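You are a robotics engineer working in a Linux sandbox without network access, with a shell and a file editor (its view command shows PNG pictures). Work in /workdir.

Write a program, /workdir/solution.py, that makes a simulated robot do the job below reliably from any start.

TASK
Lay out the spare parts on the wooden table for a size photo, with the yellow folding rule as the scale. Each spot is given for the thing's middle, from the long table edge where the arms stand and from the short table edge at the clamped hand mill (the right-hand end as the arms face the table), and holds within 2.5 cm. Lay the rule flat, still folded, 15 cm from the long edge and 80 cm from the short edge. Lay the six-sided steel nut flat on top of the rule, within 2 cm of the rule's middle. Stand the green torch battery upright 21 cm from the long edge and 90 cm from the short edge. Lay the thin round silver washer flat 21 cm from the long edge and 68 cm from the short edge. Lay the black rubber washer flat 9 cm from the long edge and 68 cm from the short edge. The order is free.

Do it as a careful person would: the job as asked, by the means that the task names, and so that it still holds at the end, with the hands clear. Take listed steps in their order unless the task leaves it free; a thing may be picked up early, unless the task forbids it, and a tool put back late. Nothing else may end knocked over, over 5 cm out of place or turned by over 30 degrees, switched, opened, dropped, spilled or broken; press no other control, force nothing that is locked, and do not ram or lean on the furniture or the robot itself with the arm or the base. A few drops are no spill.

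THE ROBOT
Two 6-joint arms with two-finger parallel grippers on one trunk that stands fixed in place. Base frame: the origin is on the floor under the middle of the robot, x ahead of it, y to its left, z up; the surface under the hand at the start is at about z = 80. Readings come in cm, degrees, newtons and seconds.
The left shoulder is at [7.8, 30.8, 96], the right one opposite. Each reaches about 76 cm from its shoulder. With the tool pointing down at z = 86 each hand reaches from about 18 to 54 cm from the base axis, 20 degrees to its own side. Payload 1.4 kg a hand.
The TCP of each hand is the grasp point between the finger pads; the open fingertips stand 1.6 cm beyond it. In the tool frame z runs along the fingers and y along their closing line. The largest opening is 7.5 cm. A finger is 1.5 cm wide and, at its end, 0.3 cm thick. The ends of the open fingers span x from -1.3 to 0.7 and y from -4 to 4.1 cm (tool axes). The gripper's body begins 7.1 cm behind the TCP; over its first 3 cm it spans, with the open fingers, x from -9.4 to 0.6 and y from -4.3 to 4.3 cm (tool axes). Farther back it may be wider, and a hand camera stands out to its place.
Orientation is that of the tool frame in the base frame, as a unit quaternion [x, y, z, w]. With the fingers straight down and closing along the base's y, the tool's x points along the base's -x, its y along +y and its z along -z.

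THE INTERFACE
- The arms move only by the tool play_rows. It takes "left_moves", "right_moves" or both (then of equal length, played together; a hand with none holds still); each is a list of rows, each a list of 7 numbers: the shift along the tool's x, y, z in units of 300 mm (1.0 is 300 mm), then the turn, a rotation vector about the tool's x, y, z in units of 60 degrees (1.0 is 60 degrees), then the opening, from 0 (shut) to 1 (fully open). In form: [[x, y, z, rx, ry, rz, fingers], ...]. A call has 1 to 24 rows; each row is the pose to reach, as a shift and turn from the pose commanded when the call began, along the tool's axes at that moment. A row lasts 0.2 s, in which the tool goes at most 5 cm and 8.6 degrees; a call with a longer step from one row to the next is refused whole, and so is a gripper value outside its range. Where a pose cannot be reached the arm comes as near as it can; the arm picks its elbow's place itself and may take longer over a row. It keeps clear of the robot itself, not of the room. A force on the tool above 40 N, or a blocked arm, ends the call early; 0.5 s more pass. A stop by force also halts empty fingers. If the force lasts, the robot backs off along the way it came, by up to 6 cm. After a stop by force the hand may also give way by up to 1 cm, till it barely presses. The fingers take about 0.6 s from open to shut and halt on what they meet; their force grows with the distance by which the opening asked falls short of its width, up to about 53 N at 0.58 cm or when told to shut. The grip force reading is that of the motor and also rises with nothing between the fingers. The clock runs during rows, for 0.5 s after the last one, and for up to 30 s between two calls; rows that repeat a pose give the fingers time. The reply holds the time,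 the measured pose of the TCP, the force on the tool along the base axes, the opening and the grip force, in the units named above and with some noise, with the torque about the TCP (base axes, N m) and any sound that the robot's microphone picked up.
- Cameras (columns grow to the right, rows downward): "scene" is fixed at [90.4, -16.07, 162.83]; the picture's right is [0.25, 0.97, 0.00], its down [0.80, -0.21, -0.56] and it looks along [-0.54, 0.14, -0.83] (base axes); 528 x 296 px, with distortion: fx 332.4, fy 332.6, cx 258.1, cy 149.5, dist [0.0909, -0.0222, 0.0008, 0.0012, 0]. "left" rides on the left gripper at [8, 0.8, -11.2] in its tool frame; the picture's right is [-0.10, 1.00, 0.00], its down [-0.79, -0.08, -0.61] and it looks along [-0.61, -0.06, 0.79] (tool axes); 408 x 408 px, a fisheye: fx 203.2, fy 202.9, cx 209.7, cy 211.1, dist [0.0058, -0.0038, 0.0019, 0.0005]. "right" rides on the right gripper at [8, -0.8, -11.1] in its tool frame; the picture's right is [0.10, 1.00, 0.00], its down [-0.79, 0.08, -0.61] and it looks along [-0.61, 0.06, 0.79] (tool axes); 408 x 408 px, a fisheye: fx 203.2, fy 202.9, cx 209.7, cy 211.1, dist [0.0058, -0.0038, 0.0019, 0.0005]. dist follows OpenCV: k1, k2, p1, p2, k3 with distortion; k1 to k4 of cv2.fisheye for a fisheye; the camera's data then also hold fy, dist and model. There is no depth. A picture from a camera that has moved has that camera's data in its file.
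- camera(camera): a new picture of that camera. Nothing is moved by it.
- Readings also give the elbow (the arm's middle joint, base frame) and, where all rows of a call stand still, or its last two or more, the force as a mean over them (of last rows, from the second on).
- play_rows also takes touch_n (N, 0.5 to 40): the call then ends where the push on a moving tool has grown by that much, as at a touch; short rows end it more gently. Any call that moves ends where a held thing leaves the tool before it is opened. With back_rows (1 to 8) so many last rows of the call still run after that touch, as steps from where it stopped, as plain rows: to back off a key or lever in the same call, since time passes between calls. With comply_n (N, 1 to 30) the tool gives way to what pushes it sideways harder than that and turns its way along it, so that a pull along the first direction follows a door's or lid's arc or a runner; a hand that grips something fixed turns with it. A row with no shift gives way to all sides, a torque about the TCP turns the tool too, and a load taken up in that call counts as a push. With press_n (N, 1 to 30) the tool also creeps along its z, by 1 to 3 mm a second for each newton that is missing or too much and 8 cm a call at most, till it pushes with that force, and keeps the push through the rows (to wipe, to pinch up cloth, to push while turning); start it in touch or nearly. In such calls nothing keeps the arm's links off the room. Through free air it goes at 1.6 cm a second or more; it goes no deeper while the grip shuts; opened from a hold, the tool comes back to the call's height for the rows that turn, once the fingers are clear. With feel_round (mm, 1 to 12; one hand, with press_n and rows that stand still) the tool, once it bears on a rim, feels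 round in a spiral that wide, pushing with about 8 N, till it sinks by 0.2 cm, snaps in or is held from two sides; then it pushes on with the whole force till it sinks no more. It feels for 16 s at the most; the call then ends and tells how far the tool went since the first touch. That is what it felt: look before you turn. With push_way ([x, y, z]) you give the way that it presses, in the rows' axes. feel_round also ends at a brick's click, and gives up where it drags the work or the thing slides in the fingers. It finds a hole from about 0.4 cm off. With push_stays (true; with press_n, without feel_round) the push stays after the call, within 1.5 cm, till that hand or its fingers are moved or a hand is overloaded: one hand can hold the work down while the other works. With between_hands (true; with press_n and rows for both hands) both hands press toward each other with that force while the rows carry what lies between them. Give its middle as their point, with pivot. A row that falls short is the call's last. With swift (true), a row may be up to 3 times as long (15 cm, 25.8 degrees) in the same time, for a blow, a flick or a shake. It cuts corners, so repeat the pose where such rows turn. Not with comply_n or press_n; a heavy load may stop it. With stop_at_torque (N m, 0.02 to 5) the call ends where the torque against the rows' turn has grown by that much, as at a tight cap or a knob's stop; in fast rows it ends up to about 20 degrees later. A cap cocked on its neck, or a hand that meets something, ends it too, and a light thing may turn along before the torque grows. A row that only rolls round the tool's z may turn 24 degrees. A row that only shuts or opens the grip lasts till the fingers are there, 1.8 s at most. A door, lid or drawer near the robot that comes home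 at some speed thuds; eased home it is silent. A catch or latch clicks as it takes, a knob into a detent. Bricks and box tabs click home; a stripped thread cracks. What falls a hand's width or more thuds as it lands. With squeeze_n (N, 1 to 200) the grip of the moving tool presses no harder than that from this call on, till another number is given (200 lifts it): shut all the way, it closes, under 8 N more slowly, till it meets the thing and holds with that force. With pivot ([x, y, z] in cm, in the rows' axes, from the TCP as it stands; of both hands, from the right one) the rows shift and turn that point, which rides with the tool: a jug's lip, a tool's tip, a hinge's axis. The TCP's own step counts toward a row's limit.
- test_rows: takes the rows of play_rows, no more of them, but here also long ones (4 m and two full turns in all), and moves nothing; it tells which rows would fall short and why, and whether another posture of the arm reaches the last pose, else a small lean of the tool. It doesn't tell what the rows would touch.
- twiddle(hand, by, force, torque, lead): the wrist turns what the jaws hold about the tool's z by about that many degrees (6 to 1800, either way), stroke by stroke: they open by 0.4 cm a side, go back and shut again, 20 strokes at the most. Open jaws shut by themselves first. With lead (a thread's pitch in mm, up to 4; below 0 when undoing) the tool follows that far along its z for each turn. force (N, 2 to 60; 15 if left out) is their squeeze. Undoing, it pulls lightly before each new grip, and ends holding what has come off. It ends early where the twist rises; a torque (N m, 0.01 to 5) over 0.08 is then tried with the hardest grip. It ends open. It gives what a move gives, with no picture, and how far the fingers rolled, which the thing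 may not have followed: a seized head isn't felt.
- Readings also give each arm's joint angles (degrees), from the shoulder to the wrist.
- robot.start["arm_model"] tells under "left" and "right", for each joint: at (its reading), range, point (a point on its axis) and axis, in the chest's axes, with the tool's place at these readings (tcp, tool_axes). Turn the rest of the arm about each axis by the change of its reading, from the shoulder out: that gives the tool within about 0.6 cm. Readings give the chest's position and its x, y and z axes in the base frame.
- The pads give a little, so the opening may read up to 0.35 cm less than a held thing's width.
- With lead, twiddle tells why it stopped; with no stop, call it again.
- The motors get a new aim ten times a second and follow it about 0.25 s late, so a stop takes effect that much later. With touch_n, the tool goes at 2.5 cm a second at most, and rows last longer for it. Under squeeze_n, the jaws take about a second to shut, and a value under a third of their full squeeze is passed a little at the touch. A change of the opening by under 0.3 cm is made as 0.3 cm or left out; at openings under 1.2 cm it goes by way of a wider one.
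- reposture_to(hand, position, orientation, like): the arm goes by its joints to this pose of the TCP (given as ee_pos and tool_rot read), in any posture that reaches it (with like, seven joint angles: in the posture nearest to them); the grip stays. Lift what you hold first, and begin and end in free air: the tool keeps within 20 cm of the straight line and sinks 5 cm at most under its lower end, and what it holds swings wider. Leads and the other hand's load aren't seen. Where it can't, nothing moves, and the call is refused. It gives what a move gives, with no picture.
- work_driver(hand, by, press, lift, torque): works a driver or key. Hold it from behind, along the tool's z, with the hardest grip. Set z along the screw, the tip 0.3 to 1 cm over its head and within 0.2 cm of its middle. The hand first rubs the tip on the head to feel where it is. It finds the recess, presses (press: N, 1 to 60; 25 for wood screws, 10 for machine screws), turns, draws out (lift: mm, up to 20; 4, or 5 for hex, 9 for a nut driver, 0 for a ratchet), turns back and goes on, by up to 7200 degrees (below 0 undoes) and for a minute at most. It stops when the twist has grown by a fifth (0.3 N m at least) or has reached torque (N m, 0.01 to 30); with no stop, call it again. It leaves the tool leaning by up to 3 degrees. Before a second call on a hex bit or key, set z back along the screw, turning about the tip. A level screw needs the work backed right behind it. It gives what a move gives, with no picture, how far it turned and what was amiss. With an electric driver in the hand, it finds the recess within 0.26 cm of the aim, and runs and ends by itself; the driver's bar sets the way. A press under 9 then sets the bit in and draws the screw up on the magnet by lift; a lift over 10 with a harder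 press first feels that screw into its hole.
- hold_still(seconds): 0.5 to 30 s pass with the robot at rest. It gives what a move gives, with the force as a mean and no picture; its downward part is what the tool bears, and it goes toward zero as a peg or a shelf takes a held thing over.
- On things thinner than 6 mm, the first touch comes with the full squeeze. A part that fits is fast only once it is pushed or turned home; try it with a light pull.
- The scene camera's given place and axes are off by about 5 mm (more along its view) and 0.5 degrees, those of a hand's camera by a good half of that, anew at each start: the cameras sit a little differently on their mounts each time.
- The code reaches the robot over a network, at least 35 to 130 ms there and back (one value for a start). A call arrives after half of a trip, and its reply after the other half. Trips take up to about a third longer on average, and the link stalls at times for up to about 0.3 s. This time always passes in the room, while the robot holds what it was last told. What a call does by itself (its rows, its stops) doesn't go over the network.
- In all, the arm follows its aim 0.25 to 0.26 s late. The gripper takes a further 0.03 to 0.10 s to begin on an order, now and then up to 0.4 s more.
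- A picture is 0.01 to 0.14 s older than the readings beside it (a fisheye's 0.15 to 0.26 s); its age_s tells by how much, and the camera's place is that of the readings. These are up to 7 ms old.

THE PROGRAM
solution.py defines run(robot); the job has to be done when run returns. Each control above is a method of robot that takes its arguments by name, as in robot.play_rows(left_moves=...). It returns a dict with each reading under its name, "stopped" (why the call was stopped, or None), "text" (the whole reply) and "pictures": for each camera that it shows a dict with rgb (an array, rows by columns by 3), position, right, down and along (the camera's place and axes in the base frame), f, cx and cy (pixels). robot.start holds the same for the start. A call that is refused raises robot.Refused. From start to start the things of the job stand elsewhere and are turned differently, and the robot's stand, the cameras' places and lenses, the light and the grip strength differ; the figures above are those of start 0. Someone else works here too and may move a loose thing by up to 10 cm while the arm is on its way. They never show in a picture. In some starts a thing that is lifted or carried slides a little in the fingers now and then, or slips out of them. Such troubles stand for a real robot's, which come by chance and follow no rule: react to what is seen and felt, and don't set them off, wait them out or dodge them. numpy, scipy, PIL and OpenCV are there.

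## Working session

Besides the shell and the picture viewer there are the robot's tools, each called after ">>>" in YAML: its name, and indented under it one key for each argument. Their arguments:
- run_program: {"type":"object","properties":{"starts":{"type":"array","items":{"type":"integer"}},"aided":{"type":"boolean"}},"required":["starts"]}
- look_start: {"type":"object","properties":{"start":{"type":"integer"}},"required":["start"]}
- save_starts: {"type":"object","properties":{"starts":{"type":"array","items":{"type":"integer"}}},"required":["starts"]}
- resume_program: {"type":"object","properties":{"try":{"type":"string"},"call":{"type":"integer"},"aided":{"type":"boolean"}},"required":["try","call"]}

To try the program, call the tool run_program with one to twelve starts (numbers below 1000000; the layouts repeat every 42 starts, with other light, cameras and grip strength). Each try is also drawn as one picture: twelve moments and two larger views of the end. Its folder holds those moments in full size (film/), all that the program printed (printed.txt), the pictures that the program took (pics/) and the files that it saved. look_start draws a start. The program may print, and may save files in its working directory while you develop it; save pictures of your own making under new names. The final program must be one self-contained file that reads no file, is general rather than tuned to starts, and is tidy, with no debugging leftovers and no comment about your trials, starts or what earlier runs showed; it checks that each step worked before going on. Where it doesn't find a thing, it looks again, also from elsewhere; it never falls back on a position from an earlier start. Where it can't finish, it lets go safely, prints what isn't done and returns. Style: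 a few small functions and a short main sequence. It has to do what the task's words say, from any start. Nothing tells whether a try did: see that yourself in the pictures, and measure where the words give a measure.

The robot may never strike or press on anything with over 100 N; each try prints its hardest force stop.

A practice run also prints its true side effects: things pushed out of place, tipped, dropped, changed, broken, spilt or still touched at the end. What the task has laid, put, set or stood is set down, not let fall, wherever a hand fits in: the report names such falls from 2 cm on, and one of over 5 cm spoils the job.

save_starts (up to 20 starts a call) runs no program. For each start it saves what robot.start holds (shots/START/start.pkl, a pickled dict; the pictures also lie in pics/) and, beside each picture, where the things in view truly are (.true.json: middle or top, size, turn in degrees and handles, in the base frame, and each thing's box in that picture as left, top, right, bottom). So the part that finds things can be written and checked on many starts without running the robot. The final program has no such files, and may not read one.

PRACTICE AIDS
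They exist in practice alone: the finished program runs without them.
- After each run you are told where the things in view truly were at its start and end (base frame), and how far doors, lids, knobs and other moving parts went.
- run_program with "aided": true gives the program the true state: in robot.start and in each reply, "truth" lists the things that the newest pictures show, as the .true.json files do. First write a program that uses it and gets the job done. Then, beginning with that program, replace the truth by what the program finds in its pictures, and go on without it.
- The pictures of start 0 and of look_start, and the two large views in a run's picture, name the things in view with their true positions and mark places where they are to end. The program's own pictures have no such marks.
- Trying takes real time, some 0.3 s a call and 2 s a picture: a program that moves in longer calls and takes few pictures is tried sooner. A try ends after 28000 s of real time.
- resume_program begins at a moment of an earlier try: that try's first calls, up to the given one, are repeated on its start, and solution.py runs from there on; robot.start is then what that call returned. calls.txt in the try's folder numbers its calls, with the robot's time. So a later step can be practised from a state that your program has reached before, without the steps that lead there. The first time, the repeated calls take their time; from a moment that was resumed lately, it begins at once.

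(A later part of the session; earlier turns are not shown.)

```bash
cd /workdir/dev; python events.py 017; grep -c SEARCH ../runs/017*/notes.txt | cut -c9- | tr '\n' ' '
```

```text
017_start27 177 OK  [0.5 0.5 0.5 0.3 0.6] fan 0.0 | 55:slide tap washer [-0.1 -0.9  0.3] tilt 1 open 1.68 | 79:slide steel washer [ 0.  -0.8  0.2] tilt 1 open 2.28 | 156:slide large nut [-0.2 -0.7  0.3] tilt 1 open 1.82
017_start28 214 BAD [16.  21.2 10.9  8.5 46.3] fan 0.0 | 
017_start29 227 OK  [0.6 0.6 0.4 0.4 0.3] fan 0.0 | 79:STOP  the held thing left the too | 79:slide folding rule [1.5 3.3 2.5] tilt 0 open 0.0 | 99:STOP  the held thing left the too | 99:slide folding rule [0.9 0.8 2.6] tilt 0 open 0.0
017_start30 175 OK  [0.4 0.5 0.6 0.5 0.2] fan 0.0 | 
017_start43 192 OK  [0.4 0.6 0.2 0.4 0. ] fan 0.1 | 
017_start44 192 OK  [0.2 0.4 0.4 0.5 0.1] fan 0.0 | 
017_start53 185 OK  [0.  0.9 0.5 0.5 0.4] fan 0.0 | 113:moved torch battery [-1.5 -5.8  0. ] tilt 0 | 114:moved torch battery [-0.5 -2.1  0. ] tilt 0
017_start54 193 OK  [0.9 0.8 0.7 0.5 0.4] fan 0.0 | 
017_start56 182 OK  [0.4 0.3 0.5 0.1 0.1] fan 0.1 | 106:slide folding rule [-0.   1.1  0.6] tilt 2 open 1.56 | 130:slide torch battery [0.1 0.8 0.2] tilt 1 open 3.19
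017_start58 187 OK  [0.5 0.2 0.3 0.4 0.4] fan 0.2 | 80:slide folding rule [-0.6  0.6  0.5] tilt 1 open 1.58
017_start64 192 OK  [0.5 0.4 0.5 0.4 0.5] fan 0.3 | 102:STOP  the held thing left the too | 102:slide folding rule [0.4 3.7 2.7] tilt 0 open 0.0
017_start68 253 OK  [0.5 0.4 0.7 0.4 0.4] fan 0.1 | 52:STOP  the held thing left the too | 52:slide folding rule [1.2 1.3 2.5] tilt 0 open 0.0
017_start27/notes.txt:0 017_start28/notes.txt:3 017_start29/notes.txt:0 017_start30/notes.txt:0 017_start43/notes.txt:0 017_start44/notes.txt:0 017_start53/notes.txt:1 017_start54/notes.txt:1 017_start56/notes.txt:0 017_start58/notes.txt:0 017_start64/notes.txt:0 017_start68/notes.txt:0 
```

```bash
cd /workdir; ls; wc -l src/*; cat src/10_geom.py src/20_calib.py src/30_arm.py
```

```text
dev
pics
runs
shots
solution.py
src
start0
v
  102 src/10_geom.py
  196 src/20_calib.py
  148 src/30_arm.py
  293 src/40_see.py
  150 src/50_table.py
  185 src/60_plan.py
  169 src/70_act.py
 1243 total
"""Lays out a rule, a nut, a battery and two washers on the table for a size photo.

The hand cameras do all the seeing. A survey of the table first calibrates both arms (from
the table's edge, the wood grain and the fingertips) and measures the two edges. Each thing
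is then looked at closely, pinched, carried low, set down and checked. Units: cm, degrees.
"""
from dataclasses import dataclass, replace
from itertools import combinations, product

import cv2
import numpy as np
from scipy import ndimage
from scipy.optimize import least_squares
from scipy.spatial.transform import Rotation

TOP = 80.0                              # height of the table top
UP = np.array([0.0, 0.0, 1.0])
JOINTS = [0, 1, 3, 4, 5, 6]             # the six real joints among the seven readings
TIP_CORNER = np.array([0.62, 0.2, 1.6])  # a finger's near corner: tool x, y past the pad, z


# ---------------------------------------------------------------- geometry

def rot(vector):
    """Rotation matrix of a rotation vector in degrees."""
    return cv2.Rodrigues(np.radians(np.asarray(vector, float)))[0]


def rot_vector(matrix):
    return Rotation.from_matrix(matrix).as_rotvec(degrees=True)


def tool_axes(yaw, lean):
    """Fingers down, turned by yaw, their tips leaning outward by lean."""
    return rot([0, 0, yaw]) @ rot([0, -lean, 0]) @ np.diag([-1.0, 1.0, -1.0])


def heading(yaw):
    return np.array([np.cos(np.radians(yaw)), np.sin(np.radians(yaw))])


def wrap(angle, period):
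    return (angle + period / 2) % period - period / 2


def chain(axes, points, angles):
    """Rigid motions (R, t) of the links when the joints turn by these angles."""
    R, t, links = np.eye(3), np.zeros(3), []
    for axis, point, angle in zip(axes, points, angles):
        Q = rot(axis * angle)
        R, t = R @ Q, t + R @ (point - Q @ point)
        links.append((R, t))
    return links


class View:
    """A hand camera's picture. R and c are its best known pose, R0 and c0 the pose as read."""

    def __init__(self, picture, arm):
        self.rgb, self.side, self.opening = picture["rgb"], arm.side, arm.opening
        self.focal = np.array([picture["f"], picture["fy"]])
        self.middle = np.array([picture["cx"], picture["cy"]])
        self.dist = np.r_[np.asarray(picture["dist"])[::-1], 1.0]
        axes = np.array([picture["right"], picture["down"], picture["along"]]).T
        self.R0, self.c0 = Rotation.from_matrix(axes).as_matrix(), np.array(picture["position"])
        self.R, self.c = self.R0, self.c0
        self.tcp0, self.tool0 = arm.read_pos, arm.read_rot
        self.joints = arm.kinematics(arm.angles)[2:]

    def pixels(self, local):
        """Pixels of points in the camera's own axes."""
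        r = np.hypot(local[..., 0], local[..., 1]) + 1e-9
        angle = np.arctan2(r, local[..., 2])
        scale = angle * np.polyval(self.dist, angle ** 2) / r
        return local[..., :2] * scale[..., None] * self.focal + self.middle

    def rays(self, pixels):
        """Unit rays, in the camera's own axes, through pixels."""
        xy = (pixels - self.middle) / self.focal
        r = np.linalg.norm(xy, axis=-1, keepdims=True) + 1e-9
        angle = r
        for _ in range(4):
            angle = r / np.polyval(self.dist, angle ** 2)
        return np.concatenate([xy * np.sin(angle) / r, np.cos(angle)], -1)

    def local(self, points):
        return (np.asarray(points, float) - self.c) @ self.R

    def project(self, points):
        return self.pixels(self.local(points))

    def plan(self, image, xs, ys, z=TOP):
        """The image as seen from straight above: rows along x, columns along y."""
        x, y = np.meshgrid(xs, ys, indexing="ij")
        uv = self.project(np.dstack([x, y, np.full_like(x, z)])).astype(np.float32)
        return cv2.remap(image, uv[..., 0], uv[..., 1], cv2.INTER_LINEAR)


def on_table(rays, origins, z=TOP):
    """Where rays (base axes) meet a level plane, as x and y."""
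    return (origins + rays * ((z - origins[..., 2]) / rays[..., 2])[..., None])[..., :2]


# ---------------------------------------------------------------- calibration

# An arm's error: six joint offsets, a shift, and the camera's turn and shift on its mount.
ERROR_SPREAD = np.array([1.5, .5, .5, 4, 3, 3, 3, 3, 3, .4, .4, .4, .3, .3, .3])
VIEW_SPREAD = np.array([.2, .2, .2, .07, .07, .07])     # what that leaves in a single picture
GRAIN_CELL = 0.2


def arm_motion(error, joints):
    """Rigid motion from the hand as read to the hand as it truly is."""
    R, t = chain(*joints, error[:6])[-1]
    return R, t + error[6:9]


def camera_pose(view, error, extra=np.zeros(6)):
    R, t = arm_motion(error, view.joints)
    return (rot(extra[:3]) @ R @ view.R0 @ rot(error[9:12]),
            R @ (view.c0 + view.tool0 @ error[12:15]) + t + extra[3:])


def wood_mask(rgb):
    r, g, b = np.moveaxis(cv2.GaussianBlur(rgb, (0, 0), 0.8).astype(np.float32) + 4, 2, 0)
    red, yellow = np.log(r / g), np.log(g / b)
    return (red > .12) & (red < .6) & (yellow > .08) & (yellow < 1.9 * red) & (r > 70)


def fingertip_rays(view):
    """(ray, place in the tool frame) of each fingertip that stands out against the table."""
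    found, zoom, half = [], 4, 16
    for sign in (-1, 1):
        corner = (TIP_CORNER + [0, view.opening / 2, 0]) * [1, sign, 1]
        u, v = view.pixels((view.tcp0 + view.tool0 @ corner - view.c0) @ view.R0)
        crop = np.array([[1 / zoom, 0, u - half], [0, 1 / zoom, v - half]])
        red = cv2.warpAffine(view.rgb[..., 0], crop, (2 * half * zoom,) * 2,
                             flags=cv2.INTER_CUBIC | cv2.WARP_INVERSE_MAP).astype(float)
        dark, bright = np.percentile(red, [2, 50])
        labels = ndimage.label(red < (dark + bright) / 2)[0]
        stems = labels[-1][labels[-1] > 0]
        if bright > dark + 60 and len(stems):
            cells = np.argwhere(labels == np.bincount(stems).argmax())
            row, col = cells[cells[:, 0] <= cells[0, 0] + 1].mean(0)
            if row > zoom:
                found.append((view.rays(crop @ [col, row, 1]), corner))
    return found


def edge_points(view, axis, across, along):
    """Points where the table top begins, on scan lines that run along +x (axis 0) or +y (1)."""
    # The long edge shows as a dark band; beyond the short one there is only paler floor.
    contrast = view.rgb @ ([1.0, 0, 0] if axis == 0 else [1.5, 0, -1.5])
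    image = np.dstack([contrast, wood_mask(view.rgb), view.rgb.max(2) > 12])
    grids = (across, along) if axis == 0 else (along, across)
    lines = np.moveaxis(view.plan(image.astype(np.float32), *grids), axis, 1)
    step, points = across[1] - across[0], []
    near = int(0.7 / step)
    for line, place in zip(lines, along):
        slope = ndimage.gaussian_filter1d(line[:, 0], 0.15 / step, order=1)
        wood = np.roll(ndimage.uniform_filter1d(line[:, 1], near), -near)
        seen = ndimage.minimum_filter1d(line[:, 2], 2 * near)
        score = (slope * (wood > .8) * (seen > .9))[near:-2 * near]
        i = near + score.argmax()
        if score.max() > 25 * step and slope[i] >= max(slope[i - 1], slope[i + 1]):
            a, b, c = slope[i - 1:i + 2]
            at = across[i] + step * (a - c) / (2 * (a - 2 * b + c) - 1e-9)
            points.append([at, place, TOP] if axis == 0 else [place, at, TOP])
    return np.array(points).reshape(-1, 3)


def straight(points, axis, band=0.6):
    """The largest share of the points that lie on one line, nearly square to the axis."""
    best = np.zeros(len(points), bool)
    for a, b in combinations(points, 2):
        slope = (b - a)[axis] / (b - a)[1 - axis]
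        near = abs((points - a)[:, axis] - slope * (points - a)[:, 1 - axis]) < band / 2
        if abs(slope) < 0.2 and near.sum() > best.sum():
            best = near
    return points[best]


def grain(view, xs, ys):
    """The wood's fine pattern seen from above, and where it is seen sharply enough."""
    wood = cv2.erode(wood_mask(view.rgb).astype(np.float32), np.ones((9, 9)))
    shade = view.plan(np.log(view.rgb.astype(np.float32).mean(2) + 10), xs, ys)
    height = view.c[2] - TOP
    far = (xs[:, None] - view.c[0]) ** 2 + (ys - view.c[1]) ** 2 + height ** 2
    good = np.float32((view.plan(wood, xs, ys) > .99) & (far < 0.4 * height * view.focal[0]))
    fine, coarse = (cv2.GaussianBlur(shade * good, (0, 0), s)
                    / (cv2.GaussianBlur(good, (0, 0), s) + 1e-4) for s in (0.8, 3))
    return np.clip(fine - coarse, -.03, .03) * good, good


def match_grain(first, second, reach):
    """(cell in the first, cell in the second, weight matrix) of the patches that agree."""
    (a, good_a), (b, good_b), r, h, w = first, second, int(reach / GRAIN_CELL), 12, 20
    for i in range(h + r, a.shape[0] - h - r, 18):
        for j in range(w + r, a.shape[1] - w - r, 30):
            patch = np.s_[i - h:i + h, j - w:j + w]
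            if min(good_a[patch].mean(), good_b[patch].mean()) < .85:
                continue
            fit = cv2.matchTemplate(b[i - h - r:i + h + r, j - w - r:j + w + r], a[patch],
                                    cv2.TM_CCOEFF_NORMED)
            u, v = np.unravel_index(fit.argmax(), fit.shape)
            if fit[u, v] < .5 or min(u, v) == 0 or max(u, v) == 2 * r:
                continue
            k = fit[u - 1:u + 2, v - 1:v + 2]
            twist = (k[0, 2] + k[2, 0] - k[0, 0] - k[2, 2]) / 4
            bend = np.array([[2 * k[1, 1] - k[0, 1] - k[2, 1], twist],
                             [twist, 2 * k[1, 1] - k[1, 0] - k[1, 2]]])
            if np.linalg.eigvalsh(bend)[0] > 1e-3:
                rest = np.linalg.solve(bend, [k[2, 1] - k[0, 1], k[1, 2] - k[1, 0]]) / 2
                yield ((i, j), rest + [i + u - r, j + v - r],
                       np.linalg.cholesky(bend / (1.02 - k[1, 1])).T * 5 / GRAIN_CELL)


class Calibration:
    """Both arms' errors and the table's long edge, fitted to a set of pictures."""

    def __init__(self):
        self.error = {"left": np.zeros(15), "right": np.zeros(15)}
        self.edge_x, self.views = None, []

    def correct(self, view):
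        view.R, view.c = camera_pose(view, self.error[view.side])
        return view

    def fit(self, views):
        self.views = [self.correct(view) for view in views]
        self.solve(self.edge_rays(4.5), [])
        for reach in (1.6, 3.2, 1.6, 0.8):      # the wide pass ties one arm to the other
            self.solve(self.edge_rays(2.5), self.grain_rays(reach))

    def edge_rays(self, reach):
        found = []
        for i, view in enumerate(self.views):
            points = edge_points(view, 0, self.edge_x + np.arange(-reach, reach + .7, .05),
                                 view.c[1] + np.arange(-30, 31, 3.0))
            points = straight(points, 0)
            if len(points) >= 6:
                found += [(i, ray / np.linalg.norm(ray)) for ray in view.local(points)]
        return found

    def grain_rays(self, reach):
        xs = self.edge_x + np.arange(1.0, 33, GRAIN_CELL)
        ys = np.arange(-65.0, 60, GRAIN_CELL)
        grains, found = [grain(view, xs, ys) for view in self.views], []
        for i, j in combinations(range(len(self.views)), 2):
            for *cells, weight in match_grain(grains[i], grains[j], reach):
                a, b = (np.r_[np.multiply(cell, GRAIN_CELL) + [xs[0], ys[0]], TOP] for cell in cells)
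                found.append((i, j, self.views[i].local(a), self.views[j].local(b), weight))
        note("  grain", reach, len(found), sum(self.views[m[0]].side != self.views[m[1]].side for m in found))
        return found

    def solve(self, edges, matches):
        views = self.views
        tips = [(view, ray, corner) for view in views for ray, corner in fingertip_rays(view)]
        edges, matches = ([np.array(column) for column in zip(*rows)] for rows in (edges, matches))

        def unpack(x):
            error = {"left": x[:15], "right": x[15:30]}
            poses = [camera_pose(view, error[view.side], extra)
                     for view, extra in zip(views, x[31:].reshape(-1, 6))]
            return error, np.array([p[0] for p in poses]), np.array([p[1] for p in poses])

        def residuals(x):
            error, R, c = unpack(x)
            seen = [np.zeros(0)]
            if edges:
                i, ray = edges
                normal = np.cross([0, 1, 0], [x[30], 0, TOP] - c[i])
                seen.append(np.einsum("nij,nj,ni->n", R[i], ray, normal)
                            / np.linalg.norm(normal, axis=1) / 0.003)
            if matches:
                i, j, ray_i, ray_j, weight = matches
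                gap = (on_table(np.einsum("nij,nj->ni", R[i], ray_i), c[i])
                       - on_table(np.einsum("nij,nj->ni", R[j], ray_j), c[j]))
                seen.append(np.einsum("nij,nj->ni", weight, gap).ravel())
            turns = {side: rot(e[9:12]) for side, e in error.items()}
            for view, ray, corner in tips:
                tip = view.tcp0 - view.c0 + view.tool0 @ (corner - error[view.side][12:15])
                tip = tip @ view.R0 @ turns[view.side]
                seen.append((tip / np.linalg.norm(tip) - ray) / 0.003)
            seen = np.concatenate(seen)
            moved = [place - view.c0 + (turn @ view.R0.T - np.eye(3)) @ (view.tcp0 - view.c0)
                     for view, turn, place in zip(views, R, c)]
            return np.r_[np.sign(seen) * 2 * np.sqrt(np.log1p((seen / 2) ** 2)),
                         x[:30] / np.tile(ERROR_SPREAD, 2), np.ravel(moved) / 2,
                         (x[31:].reshape(-1, 6) / VIEW_SPREAD).ravel()]

        start = np.r_[self.error["left"], self.error["right"], self.edge_x, np.zeros(6 * len(views))]
        x = least_squares(residuals, start, max_nfev=25, ftol=1e-3).x
        self.error, R, c = unpack(x)
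        self.edge_x = x[30]
        for view, turn, place in zip(views, R, c):
            view.R, view.c = turn, place


# ---------------------------------------------------------------- arms

TRAVEL_Z = TOP + 11     # the tool's height at which an empty hand clears all the things


class Arm:
    """One arm. Poses given and returned are true poses, as far as the calibration knows."""

    def __init__(self, robot, side, calibration):
        self.robot, self.side, self.calibration = robot, side, calibration
        model = robot.start["arm_model"][side]
        chest, axes = np.array(robot.start["chest position"]), np.array(robot.start["chest axes"])
        self.rest, self.limits = np.array(model["at"])[JOINTS], np.array(model["range"])[JOINTS]
        self.points = np.array(model["point"])[JOINTS] @ axes + chest
        self.axes = np.array(model["axis"])[JOINTS] @ axes
        self.axes /= np.linalg.norm(self.axes, axis=1, keepdims=True)
        self.rest_pos = np.array(model["tcp"]) @ axes + chest
        self.rest_rot = Rotation.from_matrix((np.array(model["tool_axes"]) @ axes).T).as_matrix()
        self.base = self.points[0, :2]
        self.read(robot.start)
        self.aim_pos, self.aim_rot = self.read_pos, self.read_rot
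        self.fingers, self.lag = 1.0, np.zeros(3)

    def read(self, reply):
        self.read_pos = np.array(reply[f"{self.side}_ee_pos"])
        self.read_rot = Rotation.from_quat(reply[f"{self.side}_tool_rot"]).as_matrix()
        self.angles = np.array(reply[f"{self.side}_joint angles"])[JOINTS]
        self.opening = reply[f"{self.side}_opening"]

    def kinematics(self, angles):
        """Tool position and axes, and the joints' axes and points, at these joint angles."""
        links = chain(self.axes, self.points, angles - self.rest)
        R, t = links[-1]
        return (R @ self.rest_pos + t, R @ self.rest_rot,
                np.array([R @ a for (R, _), a in zip(links, self.axes)]),
                np.array([R @ p + t for (R, t), p in zip(links, self.points)]))

    def solve(self, pos, axes):
        """Joint readings at which the tool truly has this pose, or None if there are none."""
        error = self.calibration.error[self.side]
        angles = np.array([0.0, 35, 70, 60, 90, 0])
        for _ in range(40):
            at, turn, joint_axes, points = self.kinematics(angles + error[:6])
            miss = np.r_[pos - error[6:9] - at, 20 * np.radians(rot_vector(axes @ turn.T))]
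            if np.linalg.norm(miss) < 0.01:
                return angles
            jacobian = np.r_[np.cross(joint_axes, at - points).T, 20 * joint_axes.T]
            step = np.degrees(np.linalg.solve(jacobian.T @ jacobian + np.eye(6), jacobian.T @ miss))
            angles = np.clip(angles + step * min(1, 25 / abs(step).max()), *self.limits.T)
        return None

    def reaches(self, pos, axes):
        """True if the pose is reached with the elbow bent and room left in every joint."""
        angles = self.solve(np.asarray(pos, float), axes)
        return (angles is not None and angles[2] > 36
                and (angles > self.limits[:, 0] + 2).all() and (angles < self.limits[:, 1] - 2).all())

    def pose(self):
        R, t = arm_motion(self.calibration.error[self.side], self.kinematics(self.angles)[2:])
        return R @ self.read_pos + t, R @ self.read_rot

    def play(self, rows, opening, **options):
        if opening is not None:
            self.fingers = float(np.clip(opening / 7.5, 0, 1))
        rows = [[*map(float, row), self.fingers] for row in rows]
        reply = self.robot.play_rows(**{f"{self.side}_moves": rows}, **options)
        self.read(reply)
        if reply["stopped"]:
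            self.aim_pos, self.aim_rot = self.read_pos, self.read_rot
        return reply["stopped"]

    def grip(self, opening, **options):
        self.play(np.zeros((2, 6)), opening, **options)

    def ease(self):
        """Aims just under where the hand is, so that it neither presses nor sinks any farther."""
        aim = np.r_[self.read_pos[:2], max(self.read_pos[2] - .3, self.aim_pos[2])]
        shift, self.aim_pos = self.aim_rot.T @ (aim - self.aim_pos), aim
        self.play([np.r_[shift / 30, 0, 0, 0]], None)

    def move(self, pos, axes, opening=None, speed=15.0):
        """Aims at a pose along a straight line; returns why it was stopped, or None."""
        angles = self.solve(np.asarray(pos, float), axes)
        if angles is None:
            return "out of reach"
        goal_pos, goal_rot = self.kinematics(angles)[:2]
        shift = self.aim_rot.T @ (goal_pos - self.aim_pos)
        turn = rot_vector(self.aim_rot.T @ goal_rot)
        count = np.ceil(max(np.linalg.norm(shift) / (0.2 * speed), np.linalg.norm(turn) / 7, 1))
        shares = np.linspace(0, 1, min(int(count), 24) + 1)[1:]
        self.aim_pos, self.aim_rot, self.lag = goal_pos, goal_rot, .4 * UP
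        return self.play(np.outer(shares, np.r_[shift / 30, turn / 60]), opening)

    def sink(self, pos, axes, speed, opening=None):
        """Comes down to a pose, making up for the lag that the step before it showed."""
        aim = pos - self.lag
        stopped = self.move(aim, axes, opening, speed)
        self.lag = np.clip(self.pose()[0] - aim, [-.8, -.8, .3], [.8, .8, .9])
        return stopped

    def rise(self, z):
        """Goes straight up. The lag turns round, so the aim lies a little high and outward."""
        pos, axes = self.pose()
        aim = np.r_[pos[:2] + .4 * heading(self.bearing(pos)), max(z + .4, pos[2])]
        return self.move(self.within_reach(aim, axes), axes, speed=6)

    def within_reach(self, pos, axes):
        """The position, drawn toward the middle of the arm's range as far as need be."""
        middle = np.r_[self.base + 30 * heading(self.bearing(pos)), min(pos[2], TRAVEL_Z)]
        for nearer in np.linspace(pos, middle, 25):
            if self.reaches(nearer, axes):
                return nearer
        return np.array(pos, float)

    def travel(self, pos, axes, opening=None):
        """Goes to a pose with an empty hand: up, across above the things, and down."""
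        here, turned = self.pose()
        pos, steps = self.within_reach(pos, axes), []
        if np.linalg.norm((pos - here)[:2]) > 3 or np.linalg.norm(rot_vector(axes @ turned.T)) > 20:
            if here[2] < TRAVEL_Z - 1.5:
                steps.append((self.within_reach(np.r_[here[:2], TRAVEL_Z], turned), turned))
            if pos[2] < TRAVEL_Z - 1.5:
                steps.append((self.within_reach(np.r_[pos[:2], TRAVEL_Z], axes), axes, opening, 22))
        for step in steps + [(pos, axes, opening, 22 if pos[2] > TRAVEL_Z - 1.5 else 10)]:
            stopped = self.move(*step)
            if stopped:
                raise Trouble(f"the {self.side} hand didn't get to {step[0].round()}: {stopped}")

    def park(self):
        side = 1 if self.side == "left" else -1
        pos = np.array([self.base[0] + 22, self.base[1] + 4 * side, TOP + 20])
        if np.linalg.norm(self.pose()[0] - pos) > 4:
            self.travel(pos, tool_axes(0, 0))

    def look(self):
        """A picture, taken once the arm has come to rest."""
        self.read(self.robot.hold_still(seconds=.5))
        picture = self.robot.camera(camera=self.side)["pictures"][self.side]
        return self.calibration.correct(View(picture, self))

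    def bearing(self, xy):
        return np.degrees(np.arctan2(*(np.asarray(xy)[:2] - self.base)[::-1]))


class Trouble(Exception):
    """A step that didn't work out."""
```

```bash
cd /workdir; cat src/40_see.py src/50_table.py
```

```text
# ---------------------------------------------------------------- seeing the things

@dataclass(frozen=True)
class Kind:
    """What a thing looks like, how it is handled and where it goes."""
    name: str
    colour: str             # the key of its mask in Sight.masks
    width: float            # across the fingers
    height: float
    spot: tuple             # from the long edge, from the short edge
    tips: float = 0.0       # height of the fingertips while they hold it
    squeeze: float = 20.0
    play: float = 1.5       # how much wider than it the fingers open
    length: float = 0.0     # of the straight part, if it is long
    hole: float = 0.0
    period: float = 0.0     # the turn from one even grip to the next; 0 if it is round


RULE = Kind("folding rule", "yellow", 1.6, 1.65, (15, 80), 0.0, 40, length=22.1, period=180)
NUT = Kind("steel nut", "grey", 1.75, 0.8, (15, 80), 0.3, 30, hole=0.7, period=30)
BATTERY = Kind("battery", "green", 3.2, 6.1, (21, 90), 2.2, 40, play=2.2)
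STEEL = Kind("silver washer", "grey", 2.4, 0.25, (21, 68), 0.0, 18, hole=0.95)
RUBBER = Kind("rubber washer", "grey", 1.8, 0.4, (9, 68), 0.0, 12, hole=0.7)
KINDS = (RUBBER, STEEL, RULE, BATTERY, NUT)
RINGS = (RUBBER, STEEL, NUT)
GREEN_BAND = (0.45, 3.6)                # where the battery is green
WOOD = np.array([200.0, 145.0, 100.0])  # pictures are balanced so that the table has this colour
FINGER = np.array([[.7, 0, 1.7], [.7, .4, 1.7], [-.9, 0, 1.7], [.7, 1.3, -3], [.7, 3, -7],
                   [.7, 0, -7], [-8, 0, -7], [-8, 3, -7]])


@dataclass
class Place:
    """Where a thing was seen: the middle of its underside, its turn, and how well it fitted."""
    xy: np.ndarray
    yaw: float = 0.0
    z: float = TOP
    score: float = 0.0
    spread: float = 0.0     # how far the rule's legs have fanned out


def off_axis(kind, place, points):
    """Level distance of points from a thing's middle, or from its middle line if it is long."""
    offset, along = np.asarray(points)[..., :2] - place.xy, heading(place.yaw)
    half = max(kind.length / 2 - .4, 0)
    return np.linalg.norm(offset - np.clip(offset @ along, -half, half)[..., None] * along, axis=-1)


def polygon(corners, count):
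    """Points along the sides of a polygon, short of its corners, and their outward normals."""
    share = np.linspace(.15, .85, count)[:, None]
    sides = [(a, b - a) for a, b in zip(corners, np.roll(corners, -1, 0))]
    return (np.concatenate([a + share * d for a, d in sides]),
            np.concatenate([[np.array([d[1], -d[0]]) / np.hypot(*d)] * count for _, d in sides]))


def footprint(kind, width):
    """A thing's outline from above at yaw 0, where two of the nut's flats face along y."""
    if kind.length:
        return polygon(np.array([[1, -1], [1, 1], [-1, 1], [-1, -1]]) * [kind.length, width] / 2, 9)
    if kind.period:
        return polygon(heading(np.arange(0, 360, 60)).T * width / np.sqrt(3), 4)
    normals = heading(np.arange(0, 360, 15)).T
    return normals * width / 2, normals


def edges_of(kind, place, eye):
    """Points on the thing's edges that show from the eye, and the edges' directions there."""
    turn, middle = rot([0, 0, place.yaw]), np.r_[place.xy, place.z]

    def rim(width, z):
        points, normals = (np.c_[a, np.zeros(len(a))] @ turn.T for a in footprint(kind, width))
        points = points + middle + z * UP
        facing = np.sum(normals * (eye - points), 1) / np.linalg.norm(eye - points, axis=1)
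        return points, np.cross(UP, normals), facing

    if kind is BATTERY:
        rims = [(p[f > .1], d[f > .1]) for p, d, f in (rim(kind.width, z) for z in GREEN_BAND)]
        aside = np.cross(UP, eye - middle)
        aside *= kind.width / 2 / np.linalg.norm(aside)
        heights = np.linspace(*GREEN_BAND, 9)[1:-1, None] * UP
        rims += [(middle + heights + s * aside, [UP] * len(heights)) for s in (-1, 1)]
    else:
        (top, along, facing), (foot, _, _) = rim(kind.width, kind.height), rim(kind.width, 0)
        if kind is RULE:
            rims = [(np.where(facing[:, None] > 0, foot, top), along)]
        else:
            rims = [(top, along), (foot[facing > .1][::2], along[facing > .1][::2]),
                    tuple(a[::2] for a in rim(kind.hole, kind.height)[:2])]
    return tuple(np.concatenate(part) for part in zip(*rims))


class Sight:
    """Finds the things in one picture."""

    def __init__(self, view):
        self.view, self.clear, self.ring_fits = view, self.clear_part(view), None
        rgb = cv2.GaussianBlur(view.rgb.astype(np.float32), (0, 0), 0.6)
        wood = wood_mask(view.rgb) & self.clear
        gain = WOOD / np.median(rgb[wood], 0) if wood.sum() > 500 else np.ones(3)
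        logs = np.log(rgb * gain + 12).astype(np.float32)
        r, g, b = np.moveaxis(logs, 2, 0)
        self.shade, self.warmth, self.lime = g - np.log(WOOD[1] + 12), r - b, 2 * g - r - b
        self.masks = {"yellow": (self.lime > .2) & (abs(r - g - .15) < .17) & (self.shade > -.8),
                      "green": (self.lime > .22) & (r - g < .1) & (g - b < .62) & (self.shade < -.5)}
        self.features = {"yellow": self.lime[..., None] / .55, "green": self.lime[..., None] / .4,
                         "grey": np.dstack([self.shade / .8, self.warmth / .4]).astype(np.float32)}

    @staticmethod
    def clear_part(view):
        """The part of the picture that is inside the lens's circle and not hidden by the hand."""
        def seen(points):
            local = (view.tcp0 + np.asarray(points) @ view.tool0.T - view.c0) @ view.R0
            return view.pixels(local).round().astype(np.int32)

        mask = np.zeros(view.rgb.shape[:2], np.uint8)
        cv2.circle(mask, tuple(view.middle.round().astype(int).tolist()), 228, 1, -1)
        mask[275:] = 0
        for sign in (-1, 1):
            hull = cv2.convexHull(seen((FINGER + [0, view.opening / 2, 0]) * [1, sign, 1]))
            cv2.fillConvexPoly(mask, hull, 0)
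        return cv2.erode(mask, np.ones((7, 7)), borderValue=0) > 0

    def sample(self, image, uv):
        flat = uv.reshape(-1, uv.shape[-2], 2).astype(np.float32)
        values = cv2.remap(image.astype(np.float32, copy=False), flat, None, cv2.INTER_LINEAR)
        return values.reshape(*uv.shape[:-1], -1)

    def shows(self, points):
        return self.sample(self.clear, self.view.project(np.atleast_2d(points)))[..., 0] > .5

    def scores(self, kind, place, shifts):
        """How well the thing's edges fit the picture at each of these shifts of a place."""
        points, along = edges_of(kind, place, self.view.c)
        tangent = self.view.project(points + .01 * along) - self.view.project(points)
        normal = tangent[:, ::-1] * [1, -1] / np.linalg.norm(tangent, axis=1, keepdims=True)
        uv = self.view.project(points + np.c_[shifts, np.zeros(len(shifts))][:, None])
        feature = self.features[kind.colour]
        step = self.sample(feature, uv + 1.3 * normal) - self.sample(feature, uv - 1.3 * normal)
        clear = self.sample(self.clear, uv)[..., 0]
        strength = np.sqrt(np.linalg.norm(step, axis=-1) + .05) - np.sqrt(.05)
        return (strength * clear).sum(1) / np.maximum(clear.sum(1), .6 * len(points))

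    def fit(self, kind, guess, reach=0.8):
        """The best-fitting place near a guess."""
        best = Place(np.array(guess.xy, float), guess.yaw, guess.z, -1.0)
        turns = {RULE: np.arange(-4, 4.1, 1), NUT: np.arange(-30, 30, 10)}.get(kind, [0])
        for step, count, scale in ((.1, int(reach / .1), 1), (.03, 4, .25)):
            ticks = np.arange(-count, count + 1) * step
            shifts = np.dstack(np.meshgrid(ticks, ticks)).reshape(-1, 2)
            around = best
            for turn in turns:
                trial = Place(around.xy, around.yaw + turn * scale, guess.z)
                scores = self.scores(kind, trial, shifts)
                if scores.max() > best.score:
                    best = Place(trial.xy + shifts[scores.argmax()], trial.yaw, guess.z, scores.max())
        return best

    def blobs(self, colour, z):
        """For each patch of this colour, its pixels cast onto the level z (x, y)."""
        labels = ndimage.label(self.masks[colour] & self.clear)[0]
        for number, box in enumerate(ndimage.find_objects(labels), 1):
            cells = np.argwhere(labels[box] == number) + [box[0].start, box[1].start]
            rays = self.view.rays(cells[:, ::-1].astype(float)) @ self.view.R.T
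            if 12 <= len(cells) < 30000 and rays[:, 2].max() < -.3:
                yield on_table(rays, self.view.c, z)

    def around(self, image, place, radius, height):
        """The image's values on a level circle about a place, where the picture shows it."""
        circle = place.xy + radius * heading(np.arange(0, 360, 15)).T
        points = np.c_[circle, np.full(len(circle), place.z + height)]
        return self.sample(image, self.view.project(points))[self.shows(points)]

    def spots(self, zone):
        """Middles of the small colourless spots that differ from the wood or rule round them."""
        cell, (x, y, z) = .15, self.view.c - TOP * UP
        xs, ys = (np.arange(v - 2.2 * z, v + 2.2 * z, cell) for v in (x, y))
        plan = self.view.plan(np.dstack([self.features["grey"], self.clear]), xs, ys, TOP + .5)
        face, fine = (cv2.GaussianBlur(plan, (0, 0), size / cell) for size in (.45, .2))
        steps = (1.9 / cell * heading(np.arange(0, 360, 45)).T).round().astype(int)
        beside = np.array([np.roll(fine, step, (0, 1)) for step in steps])
        hidden = 9 * (beside[..., 2] < .5)
        odd = np.sort(np.linalg.norm((beside - face)[..., :2], axis=-1) + hidden, 0)[1]
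        odd *= (face[..., 1] < 1.3) & (face[..., 2] > .8) & (np.sort(beside[..., 1] + hidden, 0)[1] > .6)
        peaks = np.argwhere((odd > .4) & (odd == ndimage.maximum_filter(odd, int(2 / cell))))
        return [xy for xy in np.c_[xs[peaks[:, 0]], ys[peaks[:, 1]]] if zone(xy)]

    def ring_at(self, xy, z=TOP, known=False):
        """Fits the three rings near a point. A score over 0 says that it looks like that kind,
        lying flat; less is asked of its colours where a ring is known to be."""
        fits = {kind: self.fit(kind, Place(xy, 0, z), .7) for kind in RINGS}
        larger = (fits[STEEL].score - max(fits[RUBBER].score, fits[NUT].score)) / .08
        kind = STEEL if larger > 0 else max((RUBBER, NUT), key=lambda k: fits[k].score)
        best = fits[kind]
        hole, face, beside = (
            self.around(self.features["grey"], best, radius, kind.height * share) for radius, share
            in ((.1, 1), ((kind.width + kind.hole) / 4, 1), (kind.width / 2 + .7, .5)))
        if min(len(hole), len(face), len(beside)) < 12:
            return None
        shade, warmth = tone = np.median(face, 0)
        pierced = (np.linalg.norm(hole.mean(0) - tone) - .05) / .4
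        stands_out = (np.percentile(np.linalg.norm(beside - tone, axis=1), 20) - .6) / .3
        on_wood = (np.percentile(beside[:, 1], 10) - .65) / .3
        ring = min((best.score - .5) / .15, (1.5 - warmth) / .4, pierced, stands_out, on_wood)
        metal = max((shade + .45) / .25, (fits[NUT].score - fits[RUBBER].score + .035) / .06)
        note(keep=(self, ((best.score - .5) / .15, (1.5 - warmth) / .4, pierced, stands_out, on_wood, larger, (shade + .45) / .25, (fits[NUT].score - fits[RUBBER].score + .035) / .06)))
        likely = {STEEL: larger, RUBBER: min(-larger, known - metal),
                  NUT: min(-larger, known + metal, pierced - known)}
        return {k: replace(fits[k], score=np.clip(min(ring + .6 * known, likely[k]), -2, 2))
                for k in RINGS}

    def rings(self, zone, rule):
        """The fits of ring_at for each spot, whether on the table or on the rule."""
        if self.ring_fits is None:
            self.ring_fits = []
            for xy in self.spots(zone):
                high = on_table(np.r_[xy, TOP + .5] - self.view.c, self.view.c, TOP + RULE.height + .7)
                on_rule = rule is not None and self.off_rule(high, rule) < .9
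                self.ring_fits.append(self.ring_at(high, TOP + RULE.height) if on_rule else self.ring_at(xy))
        return [fits for fits in self.ring_fits if fits]

    def off_rule(self, xy, rule):
        """A point's distance from the rule's middle line, as this picture shows the rule."""
        if off_axis(RULE, rule, xy) < 3:
            fit = self.fit(RULE, rule, 1.2)
            rule = fit if fit.score > .3 else rule
        return off_axis(RULE, rule, xy)

    def spread(self, rule):
        """By how much the yellow is wider than a folded rule would look here; 0 if hardly."""
        along, across = (np.r_[heading(rule.yaw + turn), 0] for turn in (0, 90))
        middles = np.r_[rule.xy, TOP + RULE.height / 2] + np.arange(-10, 10, .2)[:, None] * along
        offsets = np.arange(-6, 6, .05)
        uv = self.view.project(middles[:, None] + offsets[:, None] * across)
        labels = ndimage.label(self.sample(self.masks["yellow"], uv)[..., 0] > .5)[0]
        yellow = np.isin(labels, labels[:, abs(offsets) < .3]) & (labels > 0)
        clear = (self.sample(self.clear, uv)[:, abs(offsets) < 2, 0] > .5).all(1)
        rays = self.view.c - middles
        folded = RULE.width + RULE.height * abs(rays @ across) / rays[:, 2]
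        excess = [np.ptp(offsets[row]) - width for row, width, middle, shown
                  in zip(yellow, folded, middles, clear)
                  if shown and row.any() and self.sharpness(middle[:2]) > .02]
        return np.sort(excess)[-12] if np.sum(np.array(excess) > .7) >= 12 else 0.0

    def rule_through(self, points, last):
        """The rule of which these yellow points are a part, or None. The hand or the nut may hide
        some of it; if both its ends are hidden, they are taken to be where they last were."""
        middle = points.mean(0)
        axes = np.linalg.eigh(np.cov(points.T))[1]
        width, length = np.ptp(np.percentile((points - middle) @ axes, [.5, 99.5], 0), axis=0)
        if not (width < .6 * length and 5 < length < RULE.length + 5):
            return None
        line = middle + np.arange(-28, 28, .1)[:, None] * axes[:, 1]
        band = line[:, None] + np.linspace(-.4, .4, 21)[:, None] * width * axes[:, 0]
        uv = self.view.project(np.dstack([band, np.full(band.shape[:2], TOP + 1)]))
        yellow = (self.sample(self.masks["yellow"] & self.clear, uv)[..., 0] > .5).any(1)
        bare = (self.sample(self.clear, uv)[..., 0] > .5).all(1) & ~yellow
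        covered, missing = (ndimage.uniform_filter1d(a * 1.0, int(RULE.length * 10)) for a in (yellow, bare))
        i = np.argmax(covered - missing - 1e-3 * np.linalg.norm(line - (last.xy if last else middle), axis=1))
        rough = Place(line[i], np.degrees(np.arctan2(axes[1, 1], axes[0, 1])))
        rule = self.fit(RULE, rough, 1.2)
        score = min((rule.score - .35) / .15, (covered[i] - .35) / .1, (.3 - missing[i]) / .1)
        rough.spread = self.spread(rough)
        if rough.spread > 2.5 and last and np.linalg.norm(rough.xy - last.xy) < 8:
            return replace(rough, score=min(.5, (covered[i] - .6) / .1))
        return replace(rule, score=score, spread=self.spread(rule))

    def rules(self, zone, last):
        parts = [points for points in self.blobs("yellow", TOP + 1) if zone(points.mean(0))]
        return filter(None, (self.rule_through(points, last) for points in parts))

    def batteries(self, zone):
        for points in self.blobs("green", TOP + np.mean(GREEN_BAND)):
            middle = points.mean(0)
            away = (middle - self.view.c[:2]) / np.linalg.norm(middle - self.view.c[:2])
            if zone(middle) and 1 < np.linalg.norm(points - middle, axis=1).max() < 6:
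                battery = self.fit(BATTERY, Place(middle + 1.2 * away), 1.2)
                yield replace(battery, score=(battery.score - .25) / .15)

    def candidates(self, kind, zone, rule=None):
        """Places in the zone at which this kind may be; a score over 0 says that it looks so."""
        def near(xy):
            return zone(xy) and self.sharpness(xy) > .012

        if kind in RINGS:
            return [fits[kind] for fits in self.rings(near, rule)]
        return list(self.rules(near, rule) if kind is RULE else self.batteries(near))

    def sharpness(self, xy):
        """Radians of view per centimetre of table, in the worse direction."""
        height = self.view.c[2] - TOP
        return height / (np.sum((xy - self.view.c[:2]) ** 2) + height ** 2)

# ---------------------------------------------------------------- the table and what lies on it

# Poses for looking: x past the long edge, y, height over the table, yaw, lean.
CORNER_LOOKS = [(1, -47, 19, -22, 5), (3, -42, 15, -32, 10), (-2, -51, 21, -14, 10)]
LOOKS = {"right": [(10, -36, 13, 0, 10), (22, -29, 12, 5, 25), (3, -24, 11, 20, 0),
                   (17, -12, 14, 30, 20), (5, -6, 17, -10, 5)],
         "left": [(9, 36, 17, 5, 10), (21, 25, 14, -10, 25), (4, 20, 14, 15, 0),
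                  (13, 8, 13, -35, 15), (4, 2, 17, -45, 5)]}


class Table:
    """The two arms at the table, its edges, and where each thing was last seen."""

    def __init__(self, robot):
        self.calibration = Calibration()
        self.arms = {side: Arm(robot, side, self.calibration) for side in ("right", "left")}
        self.first_views = [View(robot.start["pictures"][side], arm) for side, arm in self.arms.items()]
        self.corner, self.places = None, {}

    def use(self, side):
        """That arm, with the other one out of its way."""
        self.arms["left" if side == "right" else "right"].park()
        return self.arms[side]

    def nearest_arm(self, xy):
        return min(self.arms.values(), key=lambda arm: np.linalg.norm(arm.base - xy))

    def look_from(self, side, look, opening=2.5):
        x, y, height, yaw, lean = look
        arm = self.use(side)
        arm.travel([self.calibration.edge_x + x, y, TOP + height], tool_axes(yaw, lean), opening)
        return arm.look()

    def look_at(self, xy, ahead):
        """A picture of a place, with the nearer hand above it and that far beyond it."""
        arm = self.nearest_arm(xy)
        x, y = xy + ahead * heading(arm.bearing(xy))
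        lean = np.clip(2 * (np.linalg.norm([x, y] - arm.base) - 38), 10, 35)
        return Sight(self.look_from(arm.side, (x - self.corner[0], y, 12, arm.bearing(xy), lean), 7.5))

    def find_long_edge(self):
        def measure(view):
            points = straight(edge_points(view, 0, np.arange(18, 55, .05),
                                          view.c[1] + np.arange(-24, 25, 3.0)), 0)
            return [np.median(points[:, 0])] if len(points) >= 9 else []

        found = [x for view in self.first_views for x in measure(view)]
        for arm in self.arms.values():
            if not found:
                arm.travel([*(arm.base + [28, 0]), TOP + 20], tool_axes(0, 0))
                found = measure(arm.look())
        if not found:
            raise Trouble("the table's long edge isn't in sight")
        self.calibration.edge_x = np.mean(found)

    def find_short_edge(self, views):
        """The right-hand edge, as soon as two pictures agree on it."""
        found, spare = [], CORNER_LOOKS[::-1]
        while views or spare:
            view = views.pop() if views else self.look_from("right", spare.pop(0))
            points = straight(edge_points(view, 1, view.c[1] + np.arange(-62, -5, .1),
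                                          self.calibration.edge_x + np.arange(1, 9.5, .7)), 1)
            if len(points) >= 7:
                y = np.median(points[:, 1])
                close = [other for other in found if abs(other - y) < 1.2]
                if close:
                    return (y + close[0]) / 2
                found.append(y)
        raise Trouble("the table's short edge isn't in sight")

    def survey(self):
        """Calibrates the arms, measures the table's corner and looks for all the things."""
        self.find_long_edge()
        self.arms["left"].park()
        corner_views = [self.look_from("right", look) for look in CORNER_LOOKS[:2]]
        views = self.first_views + corner_views
        for side, looks in LOOKS.items():
            views += [self.look_from(side, look, (2, 7.5, 4)[i % 3]) for i, look in enumerate(looks)]
        self.calibration.fit(views)
        self.corner = np.array([self.calibration.edge_x, self.find_short_edge(corner_views)])
        sights = [Sight(view) for view in views]
        for kind in (RULE, BATTERY, STEEL, RUBBER, NUT):
            self.pick_out(kind, sights)
        note("survey", self.corner, *[(k.name, p.xy) for k, p in self.places.items()]); __import__("pickle").dump((self.calibration.error, self.calibration.edge_x), open("cal.pkl", "wb"))

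    def on_top(self, xy):
        """True for the part of the table top where the things can be."""
        x, y = xy - self.corner
        return -1 < x < 42 and 20 < y < 135

    def pick_out(self, kind, sights):
        """Notes the likeliest place of a thing in these pictures; False if there is none."""
        taken = [p.xy for k, p in self.places.items() if k is not kind and k in RINGS and kind in RINGS]
        seen = [(sight.sharpness(place.xy) ** 2, place) for sight in sights
                for place in sight.candidates(kind, self.on_top, self.places.get(RULE))
                if all(np.linalg.norm(place.xy - xy) > 1.2 for xy in taken)]
        groups = [[(w, p) for w, p in seen if p.z == place.z and np.linalg.norm(p.xy - place.xy) < 1.5]
                  for _, place in seen]
        note("  pick", kind.name, sorted({(round(float(sum(w * p.score for w, p in g) * 1e4), 1), len(g), *g[0][1].xy.round().tolist()) for g in groups})[:-4:-1])
        group = max(groups, key=lambda g: sum(w * p.score for w, p in g), default=[])
        if sum(w * p.score for w, p in group) < 2e-4:
            return False
        self.places[kind] = max(group, key=lambda item: item[0] * item[1].score)[1]
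        return True

    def search(self, kind):
        """Looks for a thing from ever farther places, beginning where it last was."""
        last = self.places.pop(kind, None)
        near = last.xy if last else self.corner + kind.spot
        note("SEARCH", kind.name, near)
        sights = [self.look_at(near, ahead) for ahead in (10, 0)]
        grid = sorted((self.corner + xy for xy in product((6, 20), range(44, 125, 11))),
                      key=lambda xy: np.linalg.norm(xy - near))
        while not self.pick_out(kind, sights):
            if not grid:
                raise Trouble(f"the {kind.name} is nowhere in sight")
            sights.append(self.look_at(grid.pop(0), 5))
        note("  found", self.places[kind].xy, self.places[kind].z, len(sights))

    def confirm(self, kind, sight, least=0.0):
        """Measures a thing anew where it is thought to be; False if it isn't there."""
        last = self.places[kind]
        if kind in RINGS:
            fits = sight.ring_at(last.xy, last.z, known=True)
            found = [fits[kind]] if fits else []
            if found and last.z > TOP and sight.off_rule(found[0].xy, self.places[RULE]) > .85:
                found = []
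        else:
            found = sight.candidates(kind, lambda xy: off_axis(kind, last, xy) < 3 + last.spread, last)
        note("confirm", len(self.arms["left"].robot.log) - 1, kind.name, [(p.xy, round(float(p.yaw)), round(float(p.score), 2), round(float(p.spread), 2)) for p in found], np.array(getattr(sight, "debug", [])) if kind in RINGS else "")
        best = max(found, key=lambda place: place.score, default=None)
        if best is None or best.score < least:
            return False
        self.places[kind] = best
        return True

    def others(self, kind):
        return {other: place for other, place in self.places.items() if other is not kind}

    def goal(self, kind):
        if kind is NUT:
            return Place(self.places[RULE].xy, self.places[RULE].yaw, TOP + RULE.height)
        return Place(self.corner + kind.spot)

    def done(self, kind):
        if kind not in self.places or (kind is NUT and not self.done(RULE)):
            return False
        place, goal = self.places[kind], self.goal(kind)
        return place.z == goal.z and np.linalg.norm(place.xy - goal.xy) < 1.4
```

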